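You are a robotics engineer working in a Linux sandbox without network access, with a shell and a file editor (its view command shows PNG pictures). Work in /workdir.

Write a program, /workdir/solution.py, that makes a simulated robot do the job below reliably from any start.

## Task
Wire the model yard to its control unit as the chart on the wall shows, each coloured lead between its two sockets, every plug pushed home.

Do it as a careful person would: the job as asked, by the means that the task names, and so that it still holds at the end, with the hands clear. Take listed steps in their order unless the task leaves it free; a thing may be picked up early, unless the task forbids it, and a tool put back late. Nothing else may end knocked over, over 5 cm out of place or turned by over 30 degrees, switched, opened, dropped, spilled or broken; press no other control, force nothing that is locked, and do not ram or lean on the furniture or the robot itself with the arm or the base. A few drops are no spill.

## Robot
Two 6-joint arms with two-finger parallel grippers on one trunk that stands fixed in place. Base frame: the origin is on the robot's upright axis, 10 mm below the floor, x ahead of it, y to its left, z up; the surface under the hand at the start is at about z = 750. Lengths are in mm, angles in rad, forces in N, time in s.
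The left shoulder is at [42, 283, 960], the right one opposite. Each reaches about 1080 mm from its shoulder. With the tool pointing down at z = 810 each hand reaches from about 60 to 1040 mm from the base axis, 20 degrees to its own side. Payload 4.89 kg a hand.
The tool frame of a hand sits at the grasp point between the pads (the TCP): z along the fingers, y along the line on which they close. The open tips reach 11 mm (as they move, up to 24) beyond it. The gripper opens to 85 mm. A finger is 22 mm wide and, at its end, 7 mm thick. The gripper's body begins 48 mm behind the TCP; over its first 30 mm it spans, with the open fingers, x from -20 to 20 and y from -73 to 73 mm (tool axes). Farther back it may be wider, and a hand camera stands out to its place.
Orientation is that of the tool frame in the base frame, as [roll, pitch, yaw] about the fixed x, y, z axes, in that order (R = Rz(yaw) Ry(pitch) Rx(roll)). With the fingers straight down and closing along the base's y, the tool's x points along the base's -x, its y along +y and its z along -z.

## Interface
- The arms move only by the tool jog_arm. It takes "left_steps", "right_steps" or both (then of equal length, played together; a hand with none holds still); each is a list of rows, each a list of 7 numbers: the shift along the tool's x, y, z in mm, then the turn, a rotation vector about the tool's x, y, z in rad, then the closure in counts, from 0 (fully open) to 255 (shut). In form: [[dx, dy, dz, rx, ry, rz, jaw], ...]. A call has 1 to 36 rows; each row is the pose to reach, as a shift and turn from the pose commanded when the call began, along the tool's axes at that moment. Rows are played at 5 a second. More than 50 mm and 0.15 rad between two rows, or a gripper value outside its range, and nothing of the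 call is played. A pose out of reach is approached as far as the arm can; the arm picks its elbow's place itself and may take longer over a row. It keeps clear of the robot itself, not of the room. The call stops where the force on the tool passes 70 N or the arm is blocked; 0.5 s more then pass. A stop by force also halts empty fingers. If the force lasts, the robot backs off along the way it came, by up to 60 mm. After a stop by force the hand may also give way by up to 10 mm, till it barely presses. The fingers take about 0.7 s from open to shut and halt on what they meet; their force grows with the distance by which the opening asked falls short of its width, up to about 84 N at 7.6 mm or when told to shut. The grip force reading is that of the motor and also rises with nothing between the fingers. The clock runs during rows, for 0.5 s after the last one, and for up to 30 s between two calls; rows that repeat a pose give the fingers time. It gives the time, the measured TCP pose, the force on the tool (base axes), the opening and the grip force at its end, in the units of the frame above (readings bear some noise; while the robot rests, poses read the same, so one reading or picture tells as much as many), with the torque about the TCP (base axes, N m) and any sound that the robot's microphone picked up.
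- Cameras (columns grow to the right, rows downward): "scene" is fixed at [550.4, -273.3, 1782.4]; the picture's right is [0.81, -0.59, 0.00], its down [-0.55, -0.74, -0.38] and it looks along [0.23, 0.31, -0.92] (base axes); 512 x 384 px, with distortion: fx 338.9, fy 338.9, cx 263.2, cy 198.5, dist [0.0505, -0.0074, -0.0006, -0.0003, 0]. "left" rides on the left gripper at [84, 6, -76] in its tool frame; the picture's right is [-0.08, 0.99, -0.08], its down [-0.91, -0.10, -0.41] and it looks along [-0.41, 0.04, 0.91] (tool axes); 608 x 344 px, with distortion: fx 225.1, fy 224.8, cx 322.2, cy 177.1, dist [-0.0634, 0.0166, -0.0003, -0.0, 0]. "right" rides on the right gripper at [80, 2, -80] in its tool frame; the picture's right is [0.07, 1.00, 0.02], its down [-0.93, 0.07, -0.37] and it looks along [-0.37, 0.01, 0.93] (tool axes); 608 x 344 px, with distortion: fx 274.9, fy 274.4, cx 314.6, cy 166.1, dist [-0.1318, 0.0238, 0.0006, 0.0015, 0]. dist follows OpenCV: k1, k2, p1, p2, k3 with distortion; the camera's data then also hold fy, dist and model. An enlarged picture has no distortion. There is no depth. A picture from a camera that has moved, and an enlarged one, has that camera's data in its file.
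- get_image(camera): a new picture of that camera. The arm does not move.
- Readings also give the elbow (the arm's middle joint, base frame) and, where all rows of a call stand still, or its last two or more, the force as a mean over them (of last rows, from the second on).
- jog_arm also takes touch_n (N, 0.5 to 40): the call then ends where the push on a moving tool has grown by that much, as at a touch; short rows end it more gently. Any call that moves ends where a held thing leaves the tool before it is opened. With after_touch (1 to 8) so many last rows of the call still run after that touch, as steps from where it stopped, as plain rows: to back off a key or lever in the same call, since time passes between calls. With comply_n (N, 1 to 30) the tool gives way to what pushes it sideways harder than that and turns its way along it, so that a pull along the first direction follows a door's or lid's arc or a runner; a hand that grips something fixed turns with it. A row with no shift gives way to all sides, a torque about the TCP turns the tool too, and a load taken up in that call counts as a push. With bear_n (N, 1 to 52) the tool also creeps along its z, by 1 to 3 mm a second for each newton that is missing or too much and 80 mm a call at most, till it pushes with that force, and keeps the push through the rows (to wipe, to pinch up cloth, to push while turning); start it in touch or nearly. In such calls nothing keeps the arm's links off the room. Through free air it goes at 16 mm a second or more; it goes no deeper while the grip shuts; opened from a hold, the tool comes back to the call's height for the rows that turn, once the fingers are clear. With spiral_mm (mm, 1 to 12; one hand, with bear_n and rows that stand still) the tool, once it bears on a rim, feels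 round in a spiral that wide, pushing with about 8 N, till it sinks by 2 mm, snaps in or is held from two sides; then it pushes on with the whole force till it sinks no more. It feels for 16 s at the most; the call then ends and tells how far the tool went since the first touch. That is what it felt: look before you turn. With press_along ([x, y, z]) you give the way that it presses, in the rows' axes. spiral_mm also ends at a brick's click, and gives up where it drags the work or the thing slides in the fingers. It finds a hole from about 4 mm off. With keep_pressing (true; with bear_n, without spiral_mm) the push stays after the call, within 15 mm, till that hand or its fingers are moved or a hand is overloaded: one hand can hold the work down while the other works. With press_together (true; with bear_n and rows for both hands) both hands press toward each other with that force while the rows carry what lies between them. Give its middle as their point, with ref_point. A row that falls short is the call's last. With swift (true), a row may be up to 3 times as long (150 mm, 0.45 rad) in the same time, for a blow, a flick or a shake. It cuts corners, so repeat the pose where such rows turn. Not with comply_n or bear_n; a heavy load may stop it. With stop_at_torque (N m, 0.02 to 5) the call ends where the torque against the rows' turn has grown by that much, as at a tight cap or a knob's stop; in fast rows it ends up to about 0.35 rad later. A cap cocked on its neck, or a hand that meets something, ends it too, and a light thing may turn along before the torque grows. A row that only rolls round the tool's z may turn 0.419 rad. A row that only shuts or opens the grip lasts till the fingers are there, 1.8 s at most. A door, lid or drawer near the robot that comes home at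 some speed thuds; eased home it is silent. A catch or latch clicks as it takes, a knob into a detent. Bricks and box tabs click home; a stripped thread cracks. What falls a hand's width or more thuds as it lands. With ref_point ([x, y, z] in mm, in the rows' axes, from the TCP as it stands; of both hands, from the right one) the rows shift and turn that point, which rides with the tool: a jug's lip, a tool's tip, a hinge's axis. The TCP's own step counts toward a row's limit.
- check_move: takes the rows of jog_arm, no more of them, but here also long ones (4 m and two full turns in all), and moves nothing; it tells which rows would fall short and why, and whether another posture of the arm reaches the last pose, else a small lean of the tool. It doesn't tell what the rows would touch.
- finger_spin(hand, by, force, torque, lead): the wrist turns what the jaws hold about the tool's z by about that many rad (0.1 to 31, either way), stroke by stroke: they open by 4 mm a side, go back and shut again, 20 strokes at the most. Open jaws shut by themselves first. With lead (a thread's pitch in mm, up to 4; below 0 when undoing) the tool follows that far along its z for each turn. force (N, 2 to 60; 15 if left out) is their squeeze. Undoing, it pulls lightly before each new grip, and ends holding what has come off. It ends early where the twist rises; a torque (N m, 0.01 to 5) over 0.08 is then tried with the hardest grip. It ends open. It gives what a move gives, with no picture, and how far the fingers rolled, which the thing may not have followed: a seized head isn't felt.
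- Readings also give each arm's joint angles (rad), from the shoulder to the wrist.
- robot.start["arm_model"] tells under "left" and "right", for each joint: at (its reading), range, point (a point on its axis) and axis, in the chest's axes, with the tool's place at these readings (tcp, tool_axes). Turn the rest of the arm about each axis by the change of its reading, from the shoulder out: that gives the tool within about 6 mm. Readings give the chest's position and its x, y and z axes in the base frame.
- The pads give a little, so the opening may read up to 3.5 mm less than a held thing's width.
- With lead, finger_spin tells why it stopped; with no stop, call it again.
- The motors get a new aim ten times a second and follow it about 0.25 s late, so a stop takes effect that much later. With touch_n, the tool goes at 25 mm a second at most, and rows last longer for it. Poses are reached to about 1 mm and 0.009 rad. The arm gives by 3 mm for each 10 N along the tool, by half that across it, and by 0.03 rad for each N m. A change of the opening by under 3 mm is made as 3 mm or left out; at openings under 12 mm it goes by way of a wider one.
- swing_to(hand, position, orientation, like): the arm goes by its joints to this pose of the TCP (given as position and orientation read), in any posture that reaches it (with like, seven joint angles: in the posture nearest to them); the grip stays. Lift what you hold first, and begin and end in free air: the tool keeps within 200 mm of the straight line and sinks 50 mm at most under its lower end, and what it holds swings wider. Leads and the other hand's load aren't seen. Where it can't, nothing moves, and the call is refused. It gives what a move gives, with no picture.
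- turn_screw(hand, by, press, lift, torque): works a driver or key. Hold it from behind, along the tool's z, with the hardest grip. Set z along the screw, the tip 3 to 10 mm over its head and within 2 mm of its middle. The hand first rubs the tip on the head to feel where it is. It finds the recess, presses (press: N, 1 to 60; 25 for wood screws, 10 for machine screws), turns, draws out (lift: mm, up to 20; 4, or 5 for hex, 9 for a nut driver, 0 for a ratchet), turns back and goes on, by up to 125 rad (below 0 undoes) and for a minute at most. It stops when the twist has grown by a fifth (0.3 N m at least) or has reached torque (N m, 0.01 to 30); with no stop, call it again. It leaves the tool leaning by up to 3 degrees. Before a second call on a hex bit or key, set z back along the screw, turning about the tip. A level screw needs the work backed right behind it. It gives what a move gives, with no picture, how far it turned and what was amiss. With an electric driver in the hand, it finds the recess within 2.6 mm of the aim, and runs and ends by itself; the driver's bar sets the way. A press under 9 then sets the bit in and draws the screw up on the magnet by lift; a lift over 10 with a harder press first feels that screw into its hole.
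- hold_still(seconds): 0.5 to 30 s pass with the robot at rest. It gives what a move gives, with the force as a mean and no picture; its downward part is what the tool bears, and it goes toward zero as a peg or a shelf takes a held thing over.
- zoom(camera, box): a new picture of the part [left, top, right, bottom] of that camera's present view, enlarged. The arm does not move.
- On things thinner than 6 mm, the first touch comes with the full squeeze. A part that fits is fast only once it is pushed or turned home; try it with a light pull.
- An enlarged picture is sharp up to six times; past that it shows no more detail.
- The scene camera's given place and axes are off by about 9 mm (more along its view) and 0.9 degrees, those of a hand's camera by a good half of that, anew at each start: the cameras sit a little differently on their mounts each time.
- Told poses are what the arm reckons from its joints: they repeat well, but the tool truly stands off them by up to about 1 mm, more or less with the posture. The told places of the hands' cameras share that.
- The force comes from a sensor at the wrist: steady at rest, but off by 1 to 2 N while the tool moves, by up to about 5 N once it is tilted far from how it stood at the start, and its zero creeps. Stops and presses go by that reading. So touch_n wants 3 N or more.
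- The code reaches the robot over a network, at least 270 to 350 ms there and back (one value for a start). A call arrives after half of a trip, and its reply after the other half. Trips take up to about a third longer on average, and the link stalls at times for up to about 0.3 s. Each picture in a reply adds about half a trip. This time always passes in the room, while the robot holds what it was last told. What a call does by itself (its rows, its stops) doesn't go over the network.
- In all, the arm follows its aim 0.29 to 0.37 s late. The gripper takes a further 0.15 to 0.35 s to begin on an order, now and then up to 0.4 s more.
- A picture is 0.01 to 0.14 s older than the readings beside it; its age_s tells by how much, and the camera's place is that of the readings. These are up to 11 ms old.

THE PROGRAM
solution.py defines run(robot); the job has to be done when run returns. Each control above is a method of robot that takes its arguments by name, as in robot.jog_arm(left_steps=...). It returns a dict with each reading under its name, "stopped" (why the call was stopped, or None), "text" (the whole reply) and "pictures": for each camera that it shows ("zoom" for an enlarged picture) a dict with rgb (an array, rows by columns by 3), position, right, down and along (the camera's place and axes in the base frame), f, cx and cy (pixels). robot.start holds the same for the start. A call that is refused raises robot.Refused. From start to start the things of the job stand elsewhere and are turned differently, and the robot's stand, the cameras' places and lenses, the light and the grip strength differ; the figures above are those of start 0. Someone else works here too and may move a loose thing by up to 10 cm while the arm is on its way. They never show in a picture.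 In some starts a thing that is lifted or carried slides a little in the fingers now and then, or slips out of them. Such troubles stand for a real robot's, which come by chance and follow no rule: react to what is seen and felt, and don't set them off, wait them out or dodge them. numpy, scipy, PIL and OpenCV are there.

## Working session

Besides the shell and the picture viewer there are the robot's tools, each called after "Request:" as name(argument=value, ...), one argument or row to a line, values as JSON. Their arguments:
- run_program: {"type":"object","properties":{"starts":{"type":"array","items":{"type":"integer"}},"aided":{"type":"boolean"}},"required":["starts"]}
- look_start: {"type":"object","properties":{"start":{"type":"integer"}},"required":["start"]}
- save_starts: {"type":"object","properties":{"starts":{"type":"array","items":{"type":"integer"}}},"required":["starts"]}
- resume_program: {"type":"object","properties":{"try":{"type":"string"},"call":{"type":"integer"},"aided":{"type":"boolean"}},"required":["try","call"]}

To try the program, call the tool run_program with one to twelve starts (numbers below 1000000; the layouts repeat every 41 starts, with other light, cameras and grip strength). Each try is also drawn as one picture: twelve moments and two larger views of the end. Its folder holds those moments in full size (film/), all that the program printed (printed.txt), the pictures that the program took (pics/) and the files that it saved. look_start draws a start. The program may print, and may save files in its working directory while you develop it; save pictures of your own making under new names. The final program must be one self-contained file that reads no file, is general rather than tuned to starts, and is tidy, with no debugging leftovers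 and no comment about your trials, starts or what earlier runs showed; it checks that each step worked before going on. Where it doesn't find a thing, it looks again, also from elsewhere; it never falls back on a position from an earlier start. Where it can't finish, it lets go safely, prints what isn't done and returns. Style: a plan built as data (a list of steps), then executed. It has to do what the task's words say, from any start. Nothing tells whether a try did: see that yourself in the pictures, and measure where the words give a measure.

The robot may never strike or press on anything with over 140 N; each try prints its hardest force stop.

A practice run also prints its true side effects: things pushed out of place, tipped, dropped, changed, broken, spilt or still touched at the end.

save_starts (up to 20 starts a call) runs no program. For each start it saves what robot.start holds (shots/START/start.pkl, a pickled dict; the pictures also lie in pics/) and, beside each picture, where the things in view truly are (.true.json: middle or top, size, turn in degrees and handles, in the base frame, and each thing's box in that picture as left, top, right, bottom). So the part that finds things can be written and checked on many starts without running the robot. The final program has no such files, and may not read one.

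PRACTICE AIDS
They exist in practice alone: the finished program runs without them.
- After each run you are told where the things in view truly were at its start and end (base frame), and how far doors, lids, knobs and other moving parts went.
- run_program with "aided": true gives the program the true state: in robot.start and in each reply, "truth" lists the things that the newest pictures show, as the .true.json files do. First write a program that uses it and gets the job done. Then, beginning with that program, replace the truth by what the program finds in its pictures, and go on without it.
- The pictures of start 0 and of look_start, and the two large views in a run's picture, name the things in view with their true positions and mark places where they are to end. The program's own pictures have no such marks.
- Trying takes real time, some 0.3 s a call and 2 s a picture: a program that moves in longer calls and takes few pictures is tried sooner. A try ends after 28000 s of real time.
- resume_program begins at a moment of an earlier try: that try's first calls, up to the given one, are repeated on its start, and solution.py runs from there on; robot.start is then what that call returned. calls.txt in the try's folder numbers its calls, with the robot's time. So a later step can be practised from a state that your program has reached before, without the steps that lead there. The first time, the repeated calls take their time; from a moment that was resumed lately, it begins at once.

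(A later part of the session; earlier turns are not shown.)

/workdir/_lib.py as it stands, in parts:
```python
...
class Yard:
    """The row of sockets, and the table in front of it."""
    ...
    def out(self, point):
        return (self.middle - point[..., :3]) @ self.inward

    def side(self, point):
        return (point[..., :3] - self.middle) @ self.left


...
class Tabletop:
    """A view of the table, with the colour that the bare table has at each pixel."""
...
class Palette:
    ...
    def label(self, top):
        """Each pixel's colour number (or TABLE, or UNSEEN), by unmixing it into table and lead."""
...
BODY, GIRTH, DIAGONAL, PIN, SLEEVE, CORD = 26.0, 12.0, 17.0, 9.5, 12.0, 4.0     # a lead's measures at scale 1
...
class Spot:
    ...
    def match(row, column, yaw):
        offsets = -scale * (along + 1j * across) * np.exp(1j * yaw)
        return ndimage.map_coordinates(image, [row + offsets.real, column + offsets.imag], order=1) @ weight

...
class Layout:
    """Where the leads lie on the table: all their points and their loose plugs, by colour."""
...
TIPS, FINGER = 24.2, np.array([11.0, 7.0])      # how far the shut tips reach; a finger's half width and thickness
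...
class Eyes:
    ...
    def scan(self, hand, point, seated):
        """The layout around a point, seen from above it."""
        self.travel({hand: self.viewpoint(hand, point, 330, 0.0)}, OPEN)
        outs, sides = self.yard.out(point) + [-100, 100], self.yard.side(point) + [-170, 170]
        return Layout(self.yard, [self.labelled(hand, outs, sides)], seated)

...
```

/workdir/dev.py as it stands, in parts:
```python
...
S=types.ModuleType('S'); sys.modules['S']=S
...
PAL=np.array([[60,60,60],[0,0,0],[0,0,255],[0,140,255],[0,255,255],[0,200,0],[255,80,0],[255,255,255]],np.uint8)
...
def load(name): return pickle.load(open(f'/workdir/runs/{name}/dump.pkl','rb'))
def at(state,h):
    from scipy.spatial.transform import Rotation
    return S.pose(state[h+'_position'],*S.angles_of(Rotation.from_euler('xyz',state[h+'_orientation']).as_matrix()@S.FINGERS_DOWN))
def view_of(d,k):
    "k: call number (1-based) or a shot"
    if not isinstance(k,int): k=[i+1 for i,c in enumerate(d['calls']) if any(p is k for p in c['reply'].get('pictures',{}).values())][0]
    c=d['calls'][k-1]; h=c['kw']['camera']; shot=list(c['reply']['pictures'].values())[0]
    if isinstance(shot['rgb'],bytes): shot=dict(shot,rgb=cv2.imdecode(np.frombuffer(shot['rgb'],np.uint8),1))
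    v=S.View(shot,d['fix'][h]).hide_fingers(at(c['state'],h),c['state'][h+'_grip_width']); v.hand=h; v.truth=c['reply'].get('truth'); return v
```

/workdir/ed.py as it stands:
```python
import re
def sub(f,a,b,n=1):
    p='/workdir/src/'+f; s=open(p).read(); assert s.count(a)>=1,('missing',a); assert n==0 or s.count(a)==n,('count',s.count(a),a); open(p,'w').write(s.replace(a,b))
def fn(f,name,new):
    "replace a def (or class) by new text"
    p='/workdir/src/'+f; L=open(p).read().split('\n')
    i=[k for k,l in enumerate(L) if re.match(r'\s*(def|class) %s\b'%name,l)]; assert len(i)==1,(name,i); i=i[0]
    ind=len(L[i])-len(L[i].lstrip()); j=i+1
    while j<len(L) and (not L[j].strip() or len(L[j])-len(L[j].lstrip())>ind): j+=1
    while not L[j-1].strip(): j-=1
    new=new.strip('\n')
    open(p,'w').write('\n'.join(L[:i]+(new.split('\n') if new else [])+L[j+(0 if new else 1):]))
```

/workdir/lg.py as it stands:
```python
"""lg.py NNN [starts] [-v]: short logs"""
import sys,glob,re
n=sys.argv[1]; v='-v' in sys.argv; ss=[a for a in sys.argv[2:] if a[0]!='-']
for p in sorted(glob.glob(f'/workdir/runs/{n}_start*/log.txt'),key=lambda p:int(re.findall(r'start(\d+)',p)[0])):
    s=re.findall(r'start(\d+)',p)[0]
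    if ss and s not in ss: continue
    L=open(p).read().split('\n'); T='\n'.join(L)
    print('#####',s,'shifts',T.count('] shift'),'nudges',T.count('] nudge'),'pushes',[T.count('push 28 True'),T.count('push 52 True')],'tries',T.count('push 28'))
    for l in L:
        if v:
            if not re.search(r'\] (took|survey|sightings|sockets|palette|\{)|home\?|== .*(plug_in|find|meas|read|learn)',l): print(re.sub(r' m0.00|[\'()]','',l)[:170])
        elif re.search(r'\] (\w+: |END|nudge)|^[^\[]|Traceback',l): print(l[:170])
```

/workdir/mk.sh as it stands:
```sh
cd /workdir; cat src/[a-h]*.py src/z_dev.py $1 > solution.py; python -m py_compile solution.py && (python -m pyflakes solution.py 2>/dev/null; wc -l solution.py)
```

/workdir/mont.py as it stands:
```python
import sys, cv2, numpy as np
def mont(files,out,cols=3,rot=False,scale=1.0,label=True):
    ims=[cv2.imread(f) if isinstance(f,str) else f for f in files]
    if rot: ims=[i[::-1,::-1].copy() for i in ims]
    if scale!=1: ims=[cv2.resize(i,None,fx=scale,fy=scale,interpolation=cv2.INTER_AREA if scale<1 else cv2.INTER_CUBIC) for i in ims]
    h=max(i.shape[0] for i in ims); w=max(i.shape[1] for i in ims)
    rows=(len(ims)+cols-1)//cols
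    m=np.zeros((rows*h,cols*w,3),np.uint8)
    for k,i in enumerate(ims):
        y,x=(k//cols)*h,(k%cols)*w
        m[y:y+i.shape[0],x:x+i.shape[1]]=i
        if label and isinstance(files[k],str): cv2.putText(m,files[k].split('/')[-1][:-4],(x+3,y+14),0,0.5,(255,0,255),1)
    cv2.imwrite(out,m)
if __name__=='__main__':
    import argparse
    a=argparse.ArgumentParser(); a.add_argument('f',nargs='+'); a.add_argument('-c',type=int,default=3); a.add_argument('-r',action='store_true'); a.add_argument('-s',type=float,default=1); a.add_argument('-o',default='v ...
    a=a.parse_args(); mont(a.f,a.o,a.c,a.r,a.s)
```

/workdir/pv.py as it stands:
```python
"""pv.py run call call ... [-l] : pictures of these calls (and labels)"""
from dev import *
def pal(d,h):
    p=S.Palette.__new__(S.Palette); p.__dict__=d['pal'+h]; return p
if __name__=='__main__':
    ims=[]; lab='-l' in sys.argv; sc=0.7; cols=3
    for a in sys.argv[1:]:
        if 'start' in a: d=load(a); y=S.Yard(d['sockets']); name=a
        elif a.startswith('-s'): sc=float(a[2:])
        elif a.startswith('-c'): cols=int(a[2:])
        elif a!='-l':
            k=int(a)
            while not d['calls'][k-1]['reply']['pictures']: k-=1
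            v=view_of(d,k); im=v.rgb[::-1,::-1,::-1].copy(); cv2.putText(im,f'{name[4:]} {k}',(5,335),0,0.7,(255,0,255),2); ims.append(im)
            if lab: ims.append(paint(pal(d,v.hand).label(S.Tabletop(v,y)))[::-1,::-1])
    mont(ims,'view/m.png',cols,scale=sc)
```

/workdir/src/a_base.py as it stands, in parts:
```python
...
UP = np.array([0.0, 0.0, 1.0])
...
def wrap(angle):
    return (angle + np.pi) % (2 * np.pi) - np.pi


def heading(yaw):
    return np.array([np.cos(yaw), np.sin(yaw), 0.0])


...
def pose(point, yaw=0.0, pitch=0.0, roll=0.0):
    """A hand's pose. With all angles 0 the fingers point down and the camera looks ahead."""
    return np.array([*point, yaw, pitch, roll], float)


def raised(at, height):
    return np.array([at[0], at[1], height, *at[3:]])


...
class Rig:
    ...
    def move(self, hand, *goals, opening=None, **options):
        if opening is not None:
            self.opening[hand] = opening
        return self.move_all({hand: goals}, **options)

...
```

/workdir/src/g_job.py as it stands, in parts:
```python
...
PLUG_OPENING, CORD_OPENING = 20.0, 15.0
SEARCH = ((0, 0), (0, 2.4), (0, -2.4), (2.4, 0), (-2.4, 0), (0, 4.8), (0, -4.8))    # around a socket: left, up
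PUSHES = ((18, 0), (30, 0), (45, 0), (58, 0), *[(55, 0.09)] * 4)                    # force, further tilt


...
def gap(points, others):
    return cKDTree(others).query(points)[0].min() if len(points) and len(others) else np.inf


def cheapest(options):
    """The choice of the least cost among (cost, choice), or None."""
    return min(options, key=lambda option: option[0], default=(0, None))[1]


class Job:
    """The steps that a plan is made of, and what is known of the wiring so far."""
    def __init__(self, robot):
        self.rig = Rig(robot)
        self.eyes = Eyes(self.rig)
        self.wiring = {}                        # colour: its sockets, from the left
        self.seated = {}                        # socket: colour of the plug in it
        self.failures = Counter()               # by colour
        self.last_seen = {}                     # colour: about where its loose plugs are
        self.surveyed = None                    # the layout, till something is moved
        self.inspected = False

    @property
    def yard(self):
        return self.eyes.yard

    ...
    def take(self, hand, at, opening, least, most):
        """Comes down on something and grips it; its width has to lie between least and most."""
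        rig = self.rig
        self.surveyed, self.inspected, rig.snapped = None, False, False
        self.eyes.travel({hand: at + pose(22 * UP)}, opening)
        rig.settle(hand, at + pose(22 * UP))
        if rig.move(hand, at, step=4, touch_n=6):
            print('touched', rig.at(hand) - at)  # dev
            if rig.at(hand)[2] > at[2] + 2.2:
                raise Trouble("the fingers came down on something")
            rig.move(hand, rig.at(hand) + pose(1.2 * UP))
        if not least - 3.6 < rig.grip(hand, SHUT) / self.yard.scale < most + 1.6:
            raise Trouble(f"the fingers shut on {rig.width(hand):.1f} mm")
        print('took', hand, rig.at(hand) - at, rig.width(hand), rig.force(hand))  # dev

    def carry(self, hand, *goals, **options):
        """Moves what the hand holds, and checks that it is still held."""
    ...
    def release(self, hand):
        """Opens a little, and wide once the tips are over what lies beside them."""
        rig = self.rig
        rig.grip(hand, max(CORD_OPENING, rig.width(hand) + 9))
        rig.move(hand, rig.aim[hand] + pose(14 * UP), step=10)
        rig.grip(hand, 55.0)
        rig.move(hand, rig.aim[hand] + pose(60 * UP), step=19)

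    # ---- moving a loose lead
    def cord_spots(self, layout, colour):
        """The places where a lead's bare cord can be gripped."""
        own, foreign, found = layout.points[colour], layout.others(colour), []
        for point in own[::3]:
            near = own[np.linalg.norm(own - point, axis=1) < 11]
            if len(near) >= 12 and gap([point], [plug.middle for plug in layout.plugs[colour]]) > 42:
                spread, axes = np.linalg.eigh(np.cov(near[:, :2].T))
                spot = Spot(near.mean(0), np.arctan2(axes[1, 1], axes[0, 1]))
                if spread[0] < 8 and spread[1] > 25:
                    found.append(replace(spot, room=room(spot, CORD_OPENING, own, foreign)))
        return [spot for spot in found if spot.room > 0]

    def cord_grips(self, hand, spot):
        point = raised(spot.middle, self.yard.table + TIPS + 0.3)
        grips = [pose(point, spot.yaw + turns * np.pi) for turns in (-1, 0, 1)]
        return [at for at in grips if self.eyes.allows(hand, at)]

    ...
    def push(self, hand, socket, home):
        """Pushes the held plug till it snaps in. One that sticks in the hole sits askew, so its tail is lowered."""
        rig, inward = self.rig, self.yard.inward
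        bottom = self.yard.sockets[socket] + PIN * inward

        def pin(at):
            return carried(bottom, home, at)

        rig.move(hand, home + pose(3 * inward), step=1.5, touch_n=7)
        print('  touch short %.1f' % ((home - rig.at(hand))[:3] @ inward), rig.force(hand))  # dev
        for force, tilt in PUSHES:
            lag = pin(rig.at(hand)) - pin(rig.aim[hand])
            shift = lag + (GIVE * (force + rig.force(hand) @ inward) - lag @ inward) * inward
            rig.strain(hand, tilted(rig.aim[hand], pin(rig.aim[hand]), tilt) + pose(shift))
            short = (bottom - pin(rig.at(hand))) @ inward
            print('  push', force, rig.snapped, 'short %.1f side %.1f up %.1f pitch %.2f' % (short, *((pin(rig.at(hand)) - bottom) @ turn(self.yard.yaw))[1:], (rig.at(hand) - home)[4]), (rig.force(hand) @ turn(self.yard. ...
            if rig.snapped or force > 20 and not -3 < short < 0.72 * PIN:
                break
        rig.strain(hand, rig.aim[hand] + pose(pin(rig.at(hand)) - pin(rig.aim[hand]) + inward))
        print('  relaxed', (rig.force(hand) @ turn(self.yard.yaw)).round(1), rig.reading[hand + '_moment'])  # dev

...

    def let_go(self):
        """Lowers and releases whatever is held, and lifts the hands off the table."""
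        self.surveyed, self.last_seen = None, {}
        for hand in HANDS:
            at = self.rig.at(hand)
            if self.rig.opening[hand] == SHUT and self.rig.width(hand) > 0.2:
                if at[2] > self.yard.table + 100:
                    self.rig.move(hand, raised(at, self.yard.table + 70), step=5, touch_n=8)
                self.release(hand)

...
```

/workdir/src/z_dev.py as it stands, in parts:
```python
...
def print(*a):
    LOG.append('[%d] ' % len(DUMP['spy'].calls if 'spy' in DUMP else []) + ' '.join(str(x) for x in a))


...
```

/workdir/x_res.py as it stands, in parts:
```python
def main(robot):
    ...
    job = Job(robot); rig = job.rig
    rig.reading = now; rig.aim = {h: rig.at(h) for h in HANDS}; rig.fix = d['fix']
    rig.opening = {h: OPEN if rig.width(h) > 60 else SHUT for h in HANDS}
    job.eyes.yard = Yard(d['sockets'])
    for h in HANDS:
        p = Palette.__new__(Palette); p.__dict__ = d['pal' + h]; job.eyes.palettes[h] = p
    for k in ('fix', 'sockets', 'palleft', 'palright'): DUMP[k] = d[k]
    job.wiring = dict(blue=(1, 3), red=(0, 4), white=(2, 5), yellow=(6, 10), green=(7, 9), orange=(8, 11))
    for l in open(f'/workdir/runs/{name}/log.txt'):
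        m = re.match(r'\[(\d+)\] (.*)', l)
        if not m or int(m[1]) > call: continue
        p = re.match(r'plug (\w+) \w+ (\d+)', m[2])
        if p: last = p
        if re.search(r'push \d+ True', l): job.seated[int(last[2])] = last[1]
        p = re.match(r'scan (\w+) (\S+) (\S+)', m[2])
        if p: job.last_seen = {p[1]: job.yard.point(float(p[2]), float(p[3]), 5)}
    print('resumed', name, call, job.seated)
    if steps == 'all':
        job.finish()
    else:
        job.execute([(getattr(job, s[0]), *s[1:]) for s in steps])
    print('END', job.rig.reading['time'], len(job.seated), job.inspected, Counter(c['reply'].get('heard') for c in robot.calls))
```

Request:
resume_program(
  try="010_start5",
  call=278,
  aided=true,
)

```text
start 5: the program ran to its end; ended at 593 s after 23 calls; force stops 0; side effects: none; picture: runs/012_start5/film.png
truly, at the start (base frame, mm): green lead middle [588.0, 307.0, 749.0]; green plug middle [696.0, 276.0, 752.0], turned -121.0 degrees; green plug middle [667.0, 228.0, 752.0], turned -121.0 degrees; red lead middle [648.0, 165.0, 749.0]; red plug middle [756.0, 196.0, 752.0], turned -88.0 degrees; red plug middle [757.0, 140.0, 752.0], turned -88.0 degrees; yellow lead middle [643.0, -18.0, 749.0]; yellow plug middle [705.0, 76.0, 752.0], turned -48.0 degrees; yellow plug middle [743.0, 34.0, 752.0], turned -48.0 degrees; blue lead middle [603.0, -147.0, 749.0]; blue plug middle [671.0, -58.0, 752.0], turned -52.0 degrees; blue plug middle [705.0, -102.0, 752.0], turned -52.0 degrees; orange lead middle [587.0, -272.0, 749.0]; orange plug middle [684.0, -216.0, 752.0], turned -74.0 degrees; orange plug middle [700.0, -270.0, 752.0], turned -74.0 degrees; white lead middle [678.0, -349.0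, 749.0]
truly, at the end (base frame, mm): green lead middle [421.0, 238.0, 749.0]; green plug middle [515.0, 280.0, 752.0], turned -89.0 degrees; green plug middle [541.0, 219.0, 752.0], turned -84.0 degrees; red lead middle [705.0, 135.0, 778.0]; red plug middle [792.0, 34.0, 789.0], turned -85.0 degrees; red plug middle [781.0, 245.0, 789.0], turned -85.0 degrees; yellow lead middle [716.0, -174.0, 772.0]; yellow plug middle [799.0, -59.0, 789.0], turned -85.0 degrees; yellow plug middle [822.0, -270.0, 789.0], turned -86.0 degrees; blue lead middle [407.0, 15.0, 749.0]; blue plug middle [499.0, 63.0, 752.0], turned -87.0 degrees; blue plug middle [527.0, 1.0, 752.0], turned -79.0 degrees; orange lead middle [716.0, -245.0, 768.0]; orange plug middle [807.0, -153.0, 789.0], turned -85.0 degrees; orange plug middle [825.0, -317.0, 789.0], turned -86.0 degrees; white lead middle [458.0, -437.0, 750.0]
```

Request:
resume_program(
  try="010_start4",
  call=187,
  aided=true,
)

```text
start 4: the program ran to its end; ended at 473 s after 44 calls; force stops 0; side effects: none; picture: runs/013_start4/film.png
truly, at the start (base frame, mm): green lead middle [786.0, 172.0, 740.0]; green plug middle [886.0, 120.0, 743.0], turned -132.0 degrees; green plug middle [849.0, 78.0, 743.0], turned -132.0 degrees; red lead middle [653.0, -45.0, 740.0]; red plug middle [757.0, -2.0, 743.0], turned -82.0 degrees; red plug middle [765.0, -57.0, 743.0], turned -82.0 degrees; yellow lead middle [700.0, -158.0, 740.0]; yellow plug middle [813.0, -145.0, 743.0], turned -94.0 degrees; yellow plug middle [803.0, -197.0, 743.0], turned -99.0 degrees; blue lead middle [665.0, -291.0, 745.0]; blue plug middle [769.0, -264.0, 746.0], turned 115.0 degrees; blue plug middle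 [766.0, -288.0, 745.0], turned 77.0 degrees; orange lead middle [713.0, -308.0, 740.0]; orange plug middle [825.0, -324.0, 743.0], turned -113.0 degrees; orange plug middle [802.0, -375.0, 743.0], turned -113.0 degrees; white lead middle [619.0, -429.0, 740.0]
truly, at the end (base frame, mm): green lead middle [625.0, 209.0, 740.0]; green plug middle [733.0, 197.0, 743.0], turned -120.0 degrees; green plug middle [715.0, 131.0, 743.0], turned -107.0 degrees; red lead middle [826.0, -22.0, 760.0]; red plug middle [946.0, 56.0, 780.0], turned -105.0 degrees; red plug middle [887.0, -150.0, 780.0], turned -105.0 degrees; yellow lead middle [531.0, -176.0, 741.0]; yellow plug middle [636.0, -179.0, 743.0], turned -108.0 degrees; yellow plug middle [638.0, -196.0, 744.0], turned -81.0 degrees; blue lead middle [538.0, -35.0, 742.0]; blue plug middle [623.0, -150.0, 745.0], turned 54.0 degrees; blue plug middle [638.0, 73.0, 743.0], turned 132.0 degrees; orange lead middle [726.0, -397.0, 769.0]; orange plug middle [799.0, -496.0, 779.0], turned 166.0 degrees; orange plug middle [838.0, -334.0, 780.0], turned -104.0 degrees; white lead middle [469.0, -503.0, 741.0]
```

```bash
cd /workdir && cut -c1-150 runs/012_start5/log.txt | head -40;  cut -c1-150 runs/013_start4/log.txt | head -50
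```

```text
[0] resumed 010_start5 278 {8: 'orange', 11: 'orange', 0: 'red', 4: 'red', 6: 'yellow'}
[0] PLAN []
[0] == 544s plug_in yellow
[2] scan yellow 283 -106 [('o258 s-173 a-110 m0.97', 50)]
[4] scan yellow 258 -173 [('o258 s-172 a-108 m0.96', 50)]
[4] plug yellow right 10 pitch 0.00
[8] took right [-0.474 -0.35   0.162  0.007 -0.    -0.004] 11.2 [0.4 0.4 0.3]
[11]   touch short 6.7 [ 1.  -0.9  0.1]
[12]   push 18 False short 6.9 side 0.6 up 0.6 pitch -0.02 [-15.5  -0.9   4.9] 11.2
[13]   push 30 False short 6.8 side 0.7 up 0.8 pitch -0.03 [-27.4  -3.9   7.4] 11.2
[14]   push 45 False short 4.0 side 0.0 up 2.0 pitch -0.02 [-38.4  -4.7   9.7] 11.2
[15]   push 58 False short 3.9 side 0.1 up 2.0 pitch -0.03 [-55.2  -2.7  11.4] 11.2
[16]   push 55 False short 3.7 side -0.3 up 2.2 pitch 0.05 [-48.7  -2.9  11.6] 11.2
[17]   push 55 False short 2.7 side -0.0 up 2.5 pitch 0.14 [-53.6  -2.4  10.9] 11.2
[18]   push 55 True short -0.3 side -0.1 up 2.7 pitch 0.24 [-47.2  -1.8   8.8] 11.2
[19]   relaxed [-1.7 -1.8  0.1] [-0.03, 0.09, -0.07]
[23] END 593.0 6 False Counter({None: 22, 'snap': 1})
[0] resumed 010_start4 187 {4: 'red', 0: 'red'}
[0] PLAN []
[0] == 388s plug_in orange
[2] scan orange 195 -195 [('o241 s-279 a-59 m0.97', 20), ('o194 s-237 a-7 m0.96', 26)]
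[4] scan orange 217 -258 [('o241 s-279 a-59 m0.94', 19), ('o194 s-237 a-7 m0.94', 27)]
[4] plug orange right 8 pitch 0.00
[10] took right [-0.688  0.555 -0.44  -0.003 -0.005  0.   ] 11.2 [-0.3 -0.6  0.3]
[15]   touch short 8.5 [ 0.6 -0.5 -0.1]
[16]   push 18 False short 8.5 side 0.8 up -1.2 pitch -0.02 [-16.1  -1.8   2.2] 11.2
[17]   push 30 False short 6.5 side 0.0 up -0.5 pitch -0.02 [-20.9  -2.8   3.2] 11.2
[18]   push 45 True short 1.3 side 0.2 up -0.6 pitch -0.03 [-23.2  -0.6   0.7] 11.2
[19]   relaxed [-2.7  2.1 -3. ] [0.01, -0.02, 0.03]
[23] == 429s plug_in orange
[25] scan orange 200 -251 [('o214 s-269 a-118 m0.96', 31)]
[25] plug orange right 11 pitch 0.00
[31] took right [-0.486 -0.776 -0.34  -0.005 -0.005  0.002] 11.2 [0.5 0.  0.4]
[36]   touch short 7.7 [-2.3  0.1 -1.1]
[37]   push 18 False short 6.6 side 0.5 up -0.8 pitch -0.01 [-11.1  -0.4  -0.9] 11.2
[38]   push 30 False short 4.5 side 0.0 up -1.0 pitch -0.02 [-22.5  -1.2   3.3] 11.2
[39]   push 45 True short -0.3 side -0.1 up -0.8 pitch -0.02 [-25.6  -0.7   4.5] 11.2
[40]   relaxed [-5.2  0.5  0. ] [0.05, 0.1, 0.0]
[44] END 473.1 4 False Counter({None: 42, 'snap': 2})
```

```bash
cd /workdir && python - <<'E'
from ed import *
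sub('g_job.py','''PUSHES = ((18, 0), (30, 0), (45, 0), (58, 0), *[(55, 0.09)] * 4)                    # force, further tilt
''','''# Stages of a push: force, further tilt, and how much of the pin may still stand out if it is to go on.
PUSHES = ((18, 0, 12.0), (30, 0, 8.5), (45, 0, 7.2), (58, 0, 6.5), *[(55, 0.09, 6.5)] * 4)
''')
sub('g_job.py','for force, tilt in PUSHES','for force, tilt, most in PUSHES')
sub('g_job.py','force > 20 and not -3 < short < 0.72 * PIN','not -3 < short < most')
E
python lg.py 010 1 2 3 6 9 10
```

```text
##### 1 shifts 7 nudges 0 pushes [4, 0] tries 4
[140] set_aside: the fingers shut on 2.0 mm
[156] set_aside: the fingers shut on 1.7 mm
[240] set_aside: the fingers shut on 1.3 mm
[247] set_aside: the green cord lies free nowhere
[253] set_aside: the green cord lies free nowhere
[259] set_aside: the green cord lies free nowhere
[260] END 486.6 4 False Counter({None: 256, 'snap': 4})
##### 2 shifts 9 nudges 0 pushes [2, 0] tries 16
[67] set_aside: the fingers shut on 0.8 mm
[93] set_aside: the white cord is not where it was
[157] plug_in: the fingers came down on something
[271] plug_in: the red plug did not go in
[401] plug_in: the orange plug did not go in
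[416] fetch: the fingers shut on 2.0 mm
[419] END 881.1 2 False Counter({None: 416, 'snap': 2, 'thud': 1})
##### 3 shifts 9 nudges 0 pushes [10, 0] tries 14
[336] fetch: the fingers shut on 0.9 mm
[346] fetch: the white cord is not where it was
[352] fetch: the white cord lies free nowhere
[442] fetch: the white cord lies free nowhere
[448] fetch: the white cord lies free nowhere
[454] fetch: the white cord lies free nowhere
[455] END 913.6 10 False Counter({None: 444, 'snap': 10, 'thud': 1})
##### 6 shifts 11 nudges 0 pushes [8, 0] tries 15
[88] fetch: the fingers shut on 0.8 mm
[123] fetch: the fingers shut on 0.8 mm
[133] set_aside: the red cord is not where it was
[241] plug_in: the orange plug did not go in
[461] fetch: the lead slipped out of the fingers
[468] fetch: the white cord lies free nowhere
[469] END 930.5 8 False Counter({None: 459, 'snap': 8, 'thud': 2})
##### 9 shifts 5 nudges 2 pushes [4, 0] tries 4
[97] nudge orange right o118 s-166 a-17 m0.00 [-35.   0.   0.]
[108] nudge orange right o142 s-164 a-36 m0.00 [-35.   0.   0.]
[186] fetch: the red cord is not where it was
[263] fetch: the red cord is not where it was
[272] set_aside: the red cord is not where it was
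[281] set_aside: the red cord is not where it was
[290] set_aside: the red cord is not where it was
[299] set_aside: the red cord is not where it was
[300] END 603.2 4 False Counter({None: 296, 'snap': 4})
##### 10 shifts 8 nudges 5 pushes [7, 0] tries 7
[136] fetch: other leads lie in the orange lead's place
[190] nudge orange right o83 s-84 a-25 m0.00 [-30.     51.962   0.   ]
[292] nudge yellow right o253 s-73 a54 m0.00 [-17.5   -30.311   0.   ]
[303] nudge yellow right o264 s-104 a45 m0.00 [ -0. -35.   0.]
[317] plug_in: no yellow plug lies free
[332] fetch: the fingers shut on 1.6 mm
[346] fetch: the fingers shut on 1.6 mm
[393] nudge white right o257 s-72 a82 m0.00 [ 30.    -51.962   0.   ]
[398] plug_in: the fingers shut on 1.6 mm
[409] nudge white right o256 s-70 a83 m0.00 [35.  0.  0.]
[415] plug_in: the fingers shut on 2.0 mm
[418] END 857.6 7 False Counter({None: 411, 'snap': 7})
```

```bash
cd /workdir && python pv.py 010_start9 186 263 010_start2 93 010_start6 133 -l -c2 -s0.8; cat > t_sv.py <<'E'
"t_sv.py run call: layout of the survey that ended at/before this call"
from dev import *
from pv import pal
import re
def survey(name,call,show=True):
    d=load(name); y=S.Yard(d['sockets']); seated={}; k=None
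    for l in open(f'runs/{name}/log.txt'):
        m=re.match(r'\[(\d+)\] (.*)',l)
        if not m or int(m[1])>call: continue
        p=re.match(r'plug (\w+) \w+ (\d+)',m[2])
        if p: last=p
        if re.search(r'push \d+ True',l): seated[int(last[2])]=last[1]
        if m[2].startswith('survey'): k=int(m[1]); se=dict(seated)
    ks=[j for j in range(k,0,-1) if d['calls'][j-1]['reply']['pictures']][:4][::-1]
    vs=[view_of(d,j) for j in ks]
    L=S.Layout(y,[(v,pal(d,v.hand).label(S.Tabletop(v,y))) for v in vs],se)
    im=np.zeros((550,1120,3),np.uint8)
    for i,c in enumerate(S.COLOURS):
        for p in L.points[c]: cv2.circle(im,(int(560-y.side(p)),int(y.out(p))),1,PAL[i+2].tolist(),-1)
        for p in L.plugs[c]:
            a,b=p.middle,p.middle+25*S.heading(p.yaw); cv2.arrowedLine(im,(int(560-y.side(a)),int(y.out(a))),(int(560-y.side(b)),int(y.out(b))),(255,0,255),1)
    cv2.putText(im,f'{name} {k}',(5,540),0,0.8,(255,0,255),2)
    return d,y,L,se,im,vs
def job_of(d,y,se):
    class R: start=d['start']; Refused=KeyError
    j=S.Job(R); j.eyes.yard=y; j.seated=se; j.rig.fix=d['fix']; j.wiring=dict(blue=(1,3),red=(0,4),white=(2,5),yellow=(6,10),green=(7,9),orange=(8,11)); return j
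if __name__=='__main__':
    ims=[]; sc=0.6; cols=2
    for a in sys.argv[1:]:
        if 'start' in a: name=a
        elif a.startswith('-s'): sc=float(a[2:])
        elif a.startswith('-c'): cols=int(a[2:])
        else: ims.append(survey(name,int(a))[4])
    mont(ims,'view/s.png',cols,scale=sc)
E
python t_sv.py 010_start9 186 263 010_start1 247 010_start3 442 010_start6 468 010_start10 320
```

```text
(no output)
```

View /workdir/view/m.png

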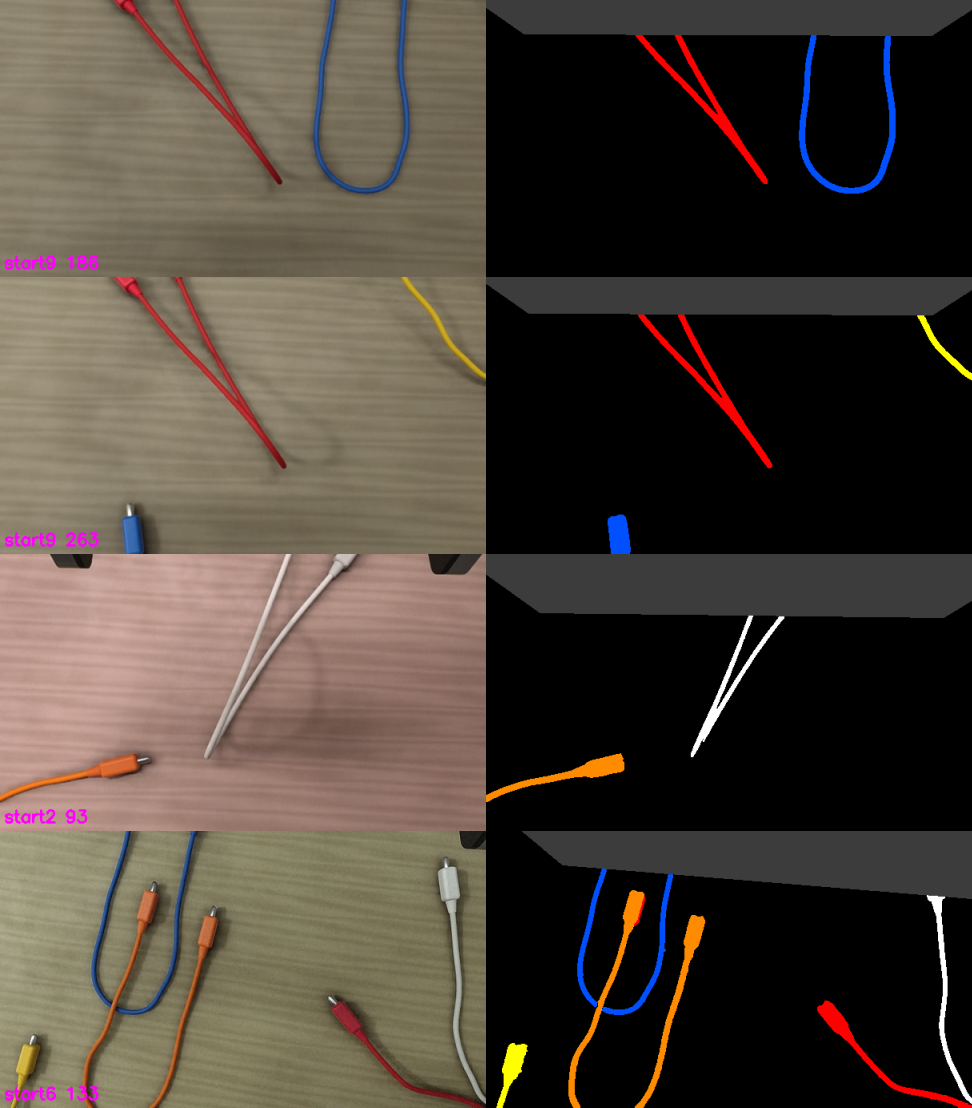

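View /workdir/view/s.png

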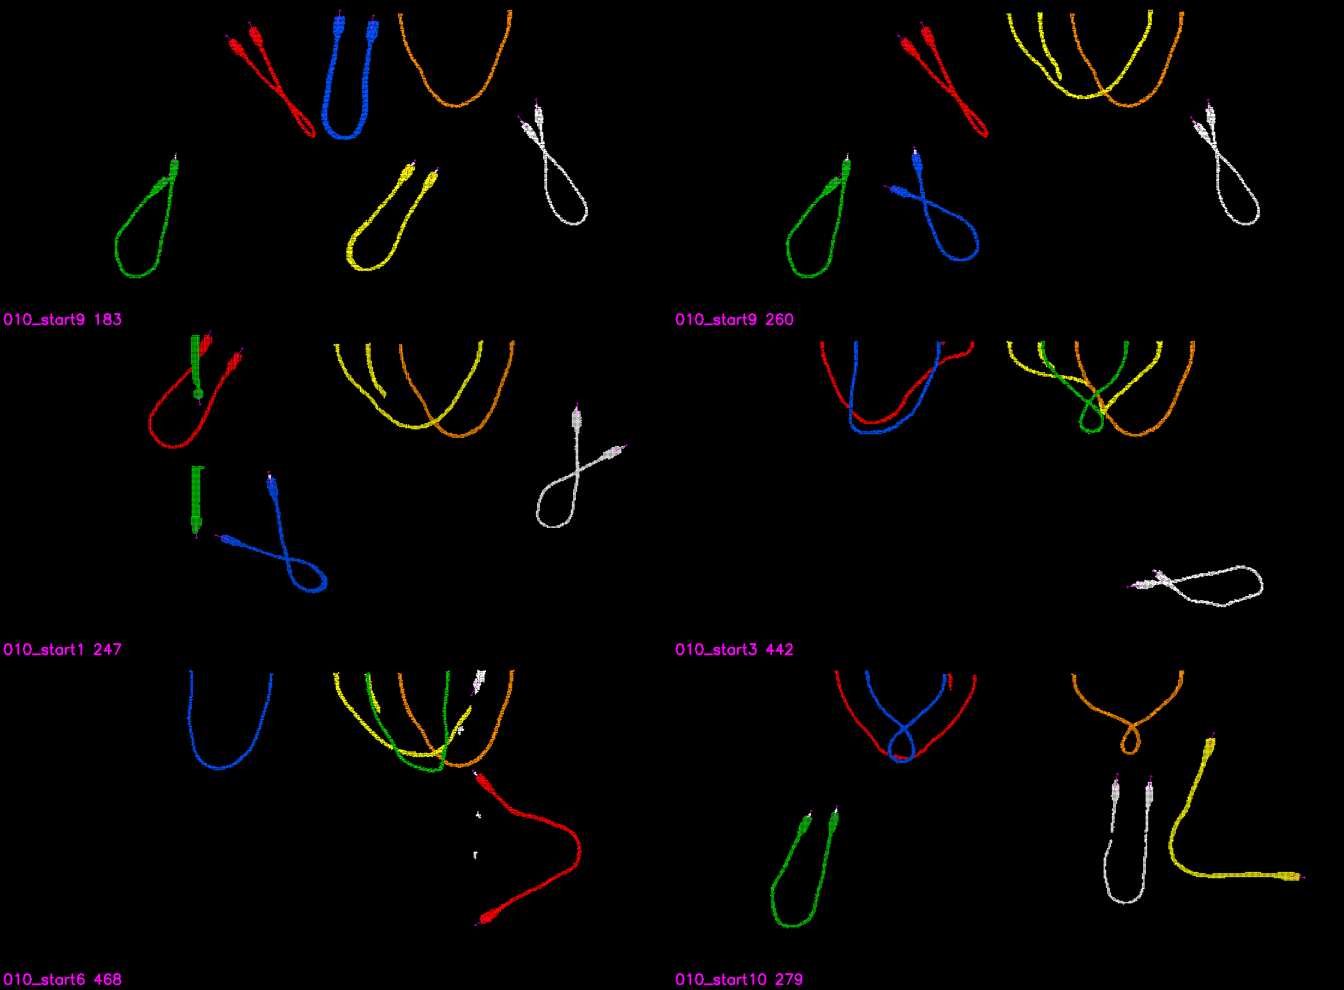

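```bash
cd /workdir && python lg.py 010 7 8 11 41; python - <<'E'
from dev import *
d=load('010_start7')
for k,c in enumerate(d['calls'],1):
    h=c['reply'].get('heard')
    if h and h!='snap':
        print(k,h)
        for j in range(k-3,k+2):
            c=d['calls'][j-1]; print(' ',j,[(hh[0],at(c['state'],hh),c['state'][hh+'_grip_width']) for hh in S.HANDS if hh+'_steps' in c['kw']],{a:b for a,b in c['kw'].items() if 'steps' not in a and a!='press_along'},c['reply'].get('heard'))
E
python lg.py 010 7 -v | tail -32 | cut -c1-130
```

```text
##### 7 shifts 10 nudges 4 pushes [2, 12] tries 15
[154] set_aside: the fingers came down on something
[213] nudge red left o250 s179 a24 m0.00 [-17.5   -30.311   0.   ]
[277] nudge yellow left o329 s140 a46 m0.00 [60.  0.  0.]
[478] nudge white left o117 s54 a-71 m0.00 [-60.   0.   0.]
[484] plug_in: the fingers shut on 1.3 mm
[498] plug_in: the fingers shut on 0.0 mm
[508] nudge white left o286 s176 a6 m0.00 [85.  0.  0.]
[552] inspect: the fingers shut on 0.0 mm
[609] END 1215.8 12 True Counter({None: 592, 'snap': 14, 'pop, thud': 1, 'thud': 1, 'pop': 1})
##### 8 shifts 10 nudges 4 pushes [10, 2] tries 15
[167] fetch: the orange cord is not where it was
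[200] nudge blue left o246 s229 a-71 m0.00 [ 17.5   -30.311   0.   ]
[231] fetch: the orange cord is not where it was
[255] plug_in: no orange plug lies free
[277] nudge yellow right o211 s-89 a-55 m0.00 [-30.     51.962   0.   ]
[377] nudge white right o286 s-102 a61 m0.00 [73.612 42.5    0.   ]
[463] nudge green right o215 s-90 a-88 m0.00 [-17.5    30.311   0.   ]
[548] END 1168.4 12 True Counter({None: 536, 'snap': 12})
##### 11 shifts 11 nudges 0 pushes [12, 0] tries 12
[236] fetch: the yellow cord is not where it was
[245] fetch: the yellow cord is not where it was
[260] fetch: the fingers shut on 2.0 mm
[438] fetch: the fingers shut on 2.0 mm
[505] END 1053.9 12 True Counter({None: 493, 'snap': 12})
##### 41 shifts 10 nudges 0 pushes [12, 0] tries 12
[338] plug_in: the fingers came down on something
[348] fetch: the white cord is not where it was
[380] plug_in: the fingers came down on something
[485] END 1004.1 12 True Counter({None: 473, 'snap': 12})
489 pop, thud
  486 [('l', array([ 711.2 ,  147.1 , 1026.4 ,   -0.05,   -0.07,    0.  ]), 1.3), ('r', array([ 675.8 , -217.3 , 1026.1 ,   -0.05,   -0.15,    0.  ]), 0.0)] {} None
  487 [] {'camera': 'left', 'box': [118, 0, 506, 183]} None
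  488 [] {'camera': 'right', 'box': [143, 17, 491, 204]} None
  489 [('l', array([ 519.8 ,  156.5 , 1030.6 ,   -0.05,   -0.37,    0.  ]), 1.3), ('r', array([ 485.4 , -207.9 , 1036.8 ,   -0.05,   -0.44,    0.  ]), 0.0)] {} pop, thud
  490 [] {'camera': 'left', 'box': [145, 27, 473, 223]} None
493 thud
  490 [] {'camera': 'left', 'box': [145, 27, 473, 223]} None
  491 [] {'camera': 'right', 'box': [165, 54, 457, 236]} None
  492 [('r', array([ 299.2, -360.3, 1079.6,    0. ,   -0. ,    0. ]), 85.1)] {} None
  493 [('l', array([699.9 , 105.8 , 963.4 ,  -0.04,  -0.42,   0.  ]), 85.1)] {} thud
  494 [] {'camera': 'left', 'box': [178, 87, 436, 243]} None
576 pop
  573 [('l', array([767.6 ,  -8.1 , 797.  ,  -0.04,  -0.  ,  -0.01]), 16.3)] {'touch_n': 7} None
  574 [('l', array([773.8 ,  -8.8 , 796.9 ,  -0.04,  -0.03,   0.  ]), 16.3)] {'bear_n': 28, 'comply_n': 4} None
  575 [('l', array([775.7 ,  -8.4 , 796.3 ,  -0.05,   0.02,   0.  ]), 16.3)] {'bear_n': 52, 'comply_n': 4} snap
  576 [('l', array([770.4 ,  -8.8 , 800.6 ,   0.03,  -0.17,   0.04]), 16.3)] {'bear_n': 2, 'comply_n': 4} pop
  577 [('l', array([755.6 ,  -5.6 , 794.9 ,  -0.03,  -0.01,  -0.  ]), 16.3)] {} None
[454] scan white 225 60 [o235 s37 a-12 m0.93, 21, o283 s9 a-50 m0.92, 11]
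[454] plug white left 5 pitch 0.00
[464]   push 28 True short 0.5 side -0.7 up -0.2 [-20.18   3.02   2.98] 11.5
[469] scan white 216 36 []
[478] scan white 134 102 [o134 s103 a110 m0.87, -5]
[478] nudge white left o117 s54 a-71 [-60.   0.   0.]
[484] plug_in: the fingers shut on 1.3 mm
[491] PLAN [inspect]
[494] scan white 142 164 []
[498] plug_in: the fingers shut on 0.0 mm
[505] PLAN [inspect]
[508] scan white 342 188 [o336 s172 a-175 m0.83, -7, o349 s204 a122 m0.68, -9]
[508] nudge white left o286 s176 a6 [85.  0.  0.]
[513] touched [-0.305 -0.143  0.612 -0.008 -0.003 -0.   ]
[520] scan white 251 176 [o251 s188 a176 m0.93, 25, o338 s210 a114 m0.90, 39]
[520] plug white right 2 pitch 0.16
[533]   push 28 False short 1.2 side 0.8 up -1.0 [-22.34  -2.71   1.07] 16.3
[534]   push 52 True short -2.5 side 0.5 up -0.7 [-46.36  -2.89   1.53] 16.3
[537] == 1065s inspect
[552] inspect: the fingers shut on 0.0 mm
[559] PLAN [inspect]
[562] scan white 342 209 [o343 s210 a123 m0.91, 43]
[562] plug white left 5 pitch 0.00
[574]   push 28 False short -0.6 side -0.8 up 0.0 [-19.89   2.83   3.29] 16.3
[575]   push 52 True short -2.5 side -0.4 up -0.6 [-46.9    5.41   2.99] 16.3
[582]   push 28 False short -1.4 side -0.5 up -2.0 [-19.56   2.7    0.31] 16.3
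[583]   push 52 True short -2.7 side -0.3 up -3.0 [-46.78   5.21   1.52] 16.3
[586] == 1168s inspect
[603]   push 28 False short -1.4 side 0.3 up 0.8 [-24.6   -0.18   4.83] 11.5
[604]   push 52 False short -1.7 side 0.2 up 1.0 [-48.81   1.18   4.4 ] 11.5
[605]   push 52 False short -1.7 side 0.3 up 1.0 [-51.56   3.54   1.72] 11.5
[609] END 1215.8 12 True Counter{None: 592, snap: 14, pop, thud: 1, thud: 1, pop: 1}
```

```bash
cd /workdir && python - <<'E'
from ed import *
sub('g_job.py','''        self.inspected = False

''','''        self.holder = None                      # the hand that has shut on something
        self.inspected = False

''')
sub('g_job.py','''        if not least - 3.6 <''','''        self.holder = hand
        if not least - 3.6 <''')
sub('g_job.py','''        rig.grip(hand, 55.0)
''','''        rig.grip(hand, 55.0)
        self.holder = None
''')
fn('g_job.py','let_go','''
    def let_go(self):
        """Lowers and releases whatever may be held."""
        self.surveyed, self.last_seen = None, {}
        if self.holder:
            at = self.rig.at(self.holder)
            self.rig.move(self.holder, raised(at, min(at[2], self.yard.table + TIPS + 14)), step=5, touch_n=6)
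            self.release(self.holder)
''')
sub('g_job.py','''        for point in own[::3]:''','''        plugs = [plug.middle for plug in layout.plugs[colour] if plug.match > 0.72]
        for point in own[::3]:''')
sub('g_job.py','gap([point], [plug.middle for plug in layout.plugs[colour]]) > 42','gap([point], plugs) > 42')
E
cat > x_lay.py <<'E'


def exp(self, colour, mode):
    layout = self.keep
    ends = [plug.middle for plug in layout.plugs[colour]]
    bend = max(layout.points[colour], key=lambda point: gap([point], ends))
    hand = "left" if self.yard.side(bend) > -60 else "right"
    spot = cheapest((gap([spot.middle], [bend]) - 2 * min(spot.room, 5), spot)
                    for spot in self.cord_spots(self.eyes.scan(hand, bend, self.seated), colour))
    if spot is None or not self.cord_grips(hand, spot):
        print('skip', colour); return
    grip = min(self.cord_grips(hand, spot), key=lambda at: abs(at[3]))
    toward = (np.mean(ends, 0) - grip[:3]) * [1, 1, 0]
    yaw = grip[3] + wrap(self.yard.yaw - np.arctan2(toward[1], toward[0]))
    self.take(hand, grip, CORD_OPENING, CORD, CORD)
    inward = self.yard.inward
    if mode == 'drag':
        goal = pose(grip[:3] - 150 * inward, yaw)
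        self.carry(hand, grip + pose(25 * UP), goal + pose(25 * UP), goal + pose(3 * UP), step=15)
    else:
        reach = 178 * self.yard.scale
        goal = pose(grip[:3], yaw)
        self.carry(hand, grip + pose(0.1 * toward + 90 * UP), grip + pose(0.5 * toward + (reach + 65) * UP), step=25)
        self.carry(hand, goal + pose((reach + 20) * inward + (reach + 65) * UP), step=25)
        self.carry(hand, goal + pose((reach + 20) * inward + (reach + 25) * UP), goal + pose(60 * inward + 0.55 * reach * UP), goal + pose(20 * UP), goal + pose(3 * UP), step=15)
    self.release(hand)


def sv(self):
    self.keep = self.layout()


Job.exp, Job.sv = exp, sv
E
python - <<'E'
import json
C=['green','red','yellow','blue','orange','white']
st=[['sv']]+[['exp',c,'drag'] for c in C]+[['sv']]+[['exp',c,'lift'] for c in C]+[['sv']]
import re
out=[]
for s in (9,10):
    L=open(f'/workdir/runs/010_start{s}/log.txt').read(); k=int(re.findall(r'\[(\d+)\] palette',L)[-1]); out.append([f'010_start{s}',k-2,st]); print(s,k-2)
json.dump(out,open('/workdir/resume.json','w'))
E
sh mk.sh "x_res.py x_lay.py"
```

```text
9 52
10 52
1354 solution.py
```

Request:
resume_program(
  try="010_start9",
  call=52,
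  aided=true,
)

```text
start 9: the program ran to its end; ended at 409 s after 144 calls; force stops 0; side effects: none; picture: runs/014_start9/film.png
truly, at the start (base frame, mm): green lead middle [631.0, 67.0, 751.0]; green plug middle [728.0, 124.0, 754.0], turned -74.0 degrees; green plug middle [744.0, 70.0, 754.0], turned -74.0 degrees; red lead middle [723.0, -36.0, 752.0]; red plug middle [826.0, 10.0, 754.0], turned -81.0 degrees; red plug middle [836.0, -46.0, 754.0], turned -80.0 degrees; yellow lead middle [663.0, -76.0, 751.0]; yellow plug middle [772.0, -98.0, 755.0], turned -117.0 degrees; yellow plug middle [748.0, -151.0, 754.0], turned -117.0 degrees; blue lead middle [700.0, -179.0, 751.0]; blue plug middle [812.0, -189.0, 754.0], turned -110.0 degrees; blue plug middle [793.0, -242.0, 754.0], turned -110.0 degrees; orange lead middle [631.0, -335.0, 751.0]; orange plug middle [734.0, -292.0, 754.0], turned -81.0 degrees; orange plug middle [743.0, -347.0, 754.0], turned -81.0 degrees; white lead middle [541.0, -344.0, 752.0]
truly, at the end (base frame, mm): green lead middle [487.0, 76.0, 772.0]; green plug middle [593.0, 114.0, 754.0], turned 16.0 degrees; green plug middle [588.0, 46.0, 757.0], turned -18.0 degrees; red lead middle [528.0, 12.0, 751.0]; red plug middle [648.0, -2.0, 754.0], turned -114.0 degrees; red plug middle [597.0, -78.0, 754.0], turned -119.0 degrees; yellow lead middle [495.0, -90.0, 752.0]; yellow plug middle [598.0, -40.0, 754.0], turned -83.0 degrees; yellow plug middle [604.0, -100.0, 754.0], turned -71.0 degrees; blue lead middle [538.0, -154.0, 753.0]; blue plug middle [657.0, -128.0, 754.0], turned -95.0 degrees; blue plug middle [634.0, -201.0, 754.0], turned -91.0 degrees; orange lead middle [561.0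, -309.0, 751.0]; orange plug middle [662.0, -285.0, 754.0], turned -95.0 degrees; orange plug middle [678.0, -340.0, 754.0], turned -95.0 degrees; white lead middle [389.0, -312.0, 751.0]
```

Request:
resume_program(
  try="010_start10",
  call=52,
  aided=true,
)

```text
start 10: the program ran to its end; ended at 437 s after 153 calls; force stops 0; side effects: none; picture: runs/015_start10/film.png
truly, at the start (base frame, mm): green lead middle [753.0, 162.0, 737.0]; green plug middle [854.0, 211.0, 740.0], turned -79.0 degrees; green plug middle [865.0, 156.0, 740.0], turned -79.0 degrees; red lead middle [640.0, 71.0, 737.0]; red plug middle [741.0, 20.0, 740.0], turned -131.0 degrees; red plug middle [704.0, -22.0, 740.0], turned -131.0 degrees; yellow lead middle [700.0, -87.0, 737.0]; yellow plug middle [812.0, -91.0, 740.0], turned -107.0 degrees; yellow plug middle [796.0, -145.0, 740.0], turned -107.0 degrees; blue lead middle [612.0, -135.0, 737.0]; blue plug middle [724.0, -143.0, 740.0], turned -109.0 degrees; blue plug middle [706.0, -196.0, 740.0], turned -109.0 degrees; orange lead middle [594.0, -241.0, 737.0]; orange plug middle [701.0, -274.0, 740.0], turned -122.0 degrees; orange plug middle [671.0, -322.0, 740.0], turned -122.0 degrees; white lead middle [487.0, -310.0, 737.0]
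truly, at the end (base frame, mm): green lead middle [597.0, 199.0, 737.0]; green plug middle [711.0, 232.0, 740.0], turned -94.0 degrees; green plug middle [699.0, 149.0, 740.0], turned -93.0 degrees; red lead middle [487.0, 138.0, 738.0]; red plug middle [593.0, 174.0, 741.0], turned -101.0 degrees; red plug middle [590.0, 56.0, 740.0], turned -110.0 degrees; yellow lead middle [545.0, -28.0, 737.0]; yellow plug middle [658.0, -11.0, 740.0], turned -102.0 degrees; yellow plug middle [645.0, -79.0, 740.0], turned -95.0 degrees; blue lead middle [415.0, -236.0, 738.0]; blue plug middle [494.0, -145.0, 740.0], turned -56.0 degrees; blue plug middle [527.0, -225.0, 740.0], turned -65.0 degrees; orange lead middle [440.0, -203.0, 742.0]; orange plug middle [565.0, -177.0, 740.0], turned -93.0 degrees; orange plug middle [526.0, -269.0, 741.0], turned -100.0 degrees; white lead middle [487.0, -310.0, 737.0]
```

```bash
cd /workdir && grep -h "survey\|skip\|exp:" runs/014_start9/log.txt runs/015_start10/log.txt | cut -c1-30; a=$(grep survey runs/014_start9/log.txt | sed 's/^\[\([0-9]*\).*/\1/' | tr '\n' ' '); b=$(grep survey runs/015_start10/log.txt | sed 's/^\[\([0-9]*\).*/\1/' | tr '\n' ' '); python t_sv.py 014_start9 $a 015_start10 $b -c3 -s0.5
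```

```text
[6] survey {'red': ['o49 s140 
[55] skip orange
[75] survey {'red': ['o274 s76
[135] skip orange
[138] skip white
[144] survey {'red': ['o243 s1
[6] survey {'red': ['o142 s175
[68] skip white
[74] survey {'red': ['o303 s15
[147] skip white
[153] survey {'red': ['o297 s1
```

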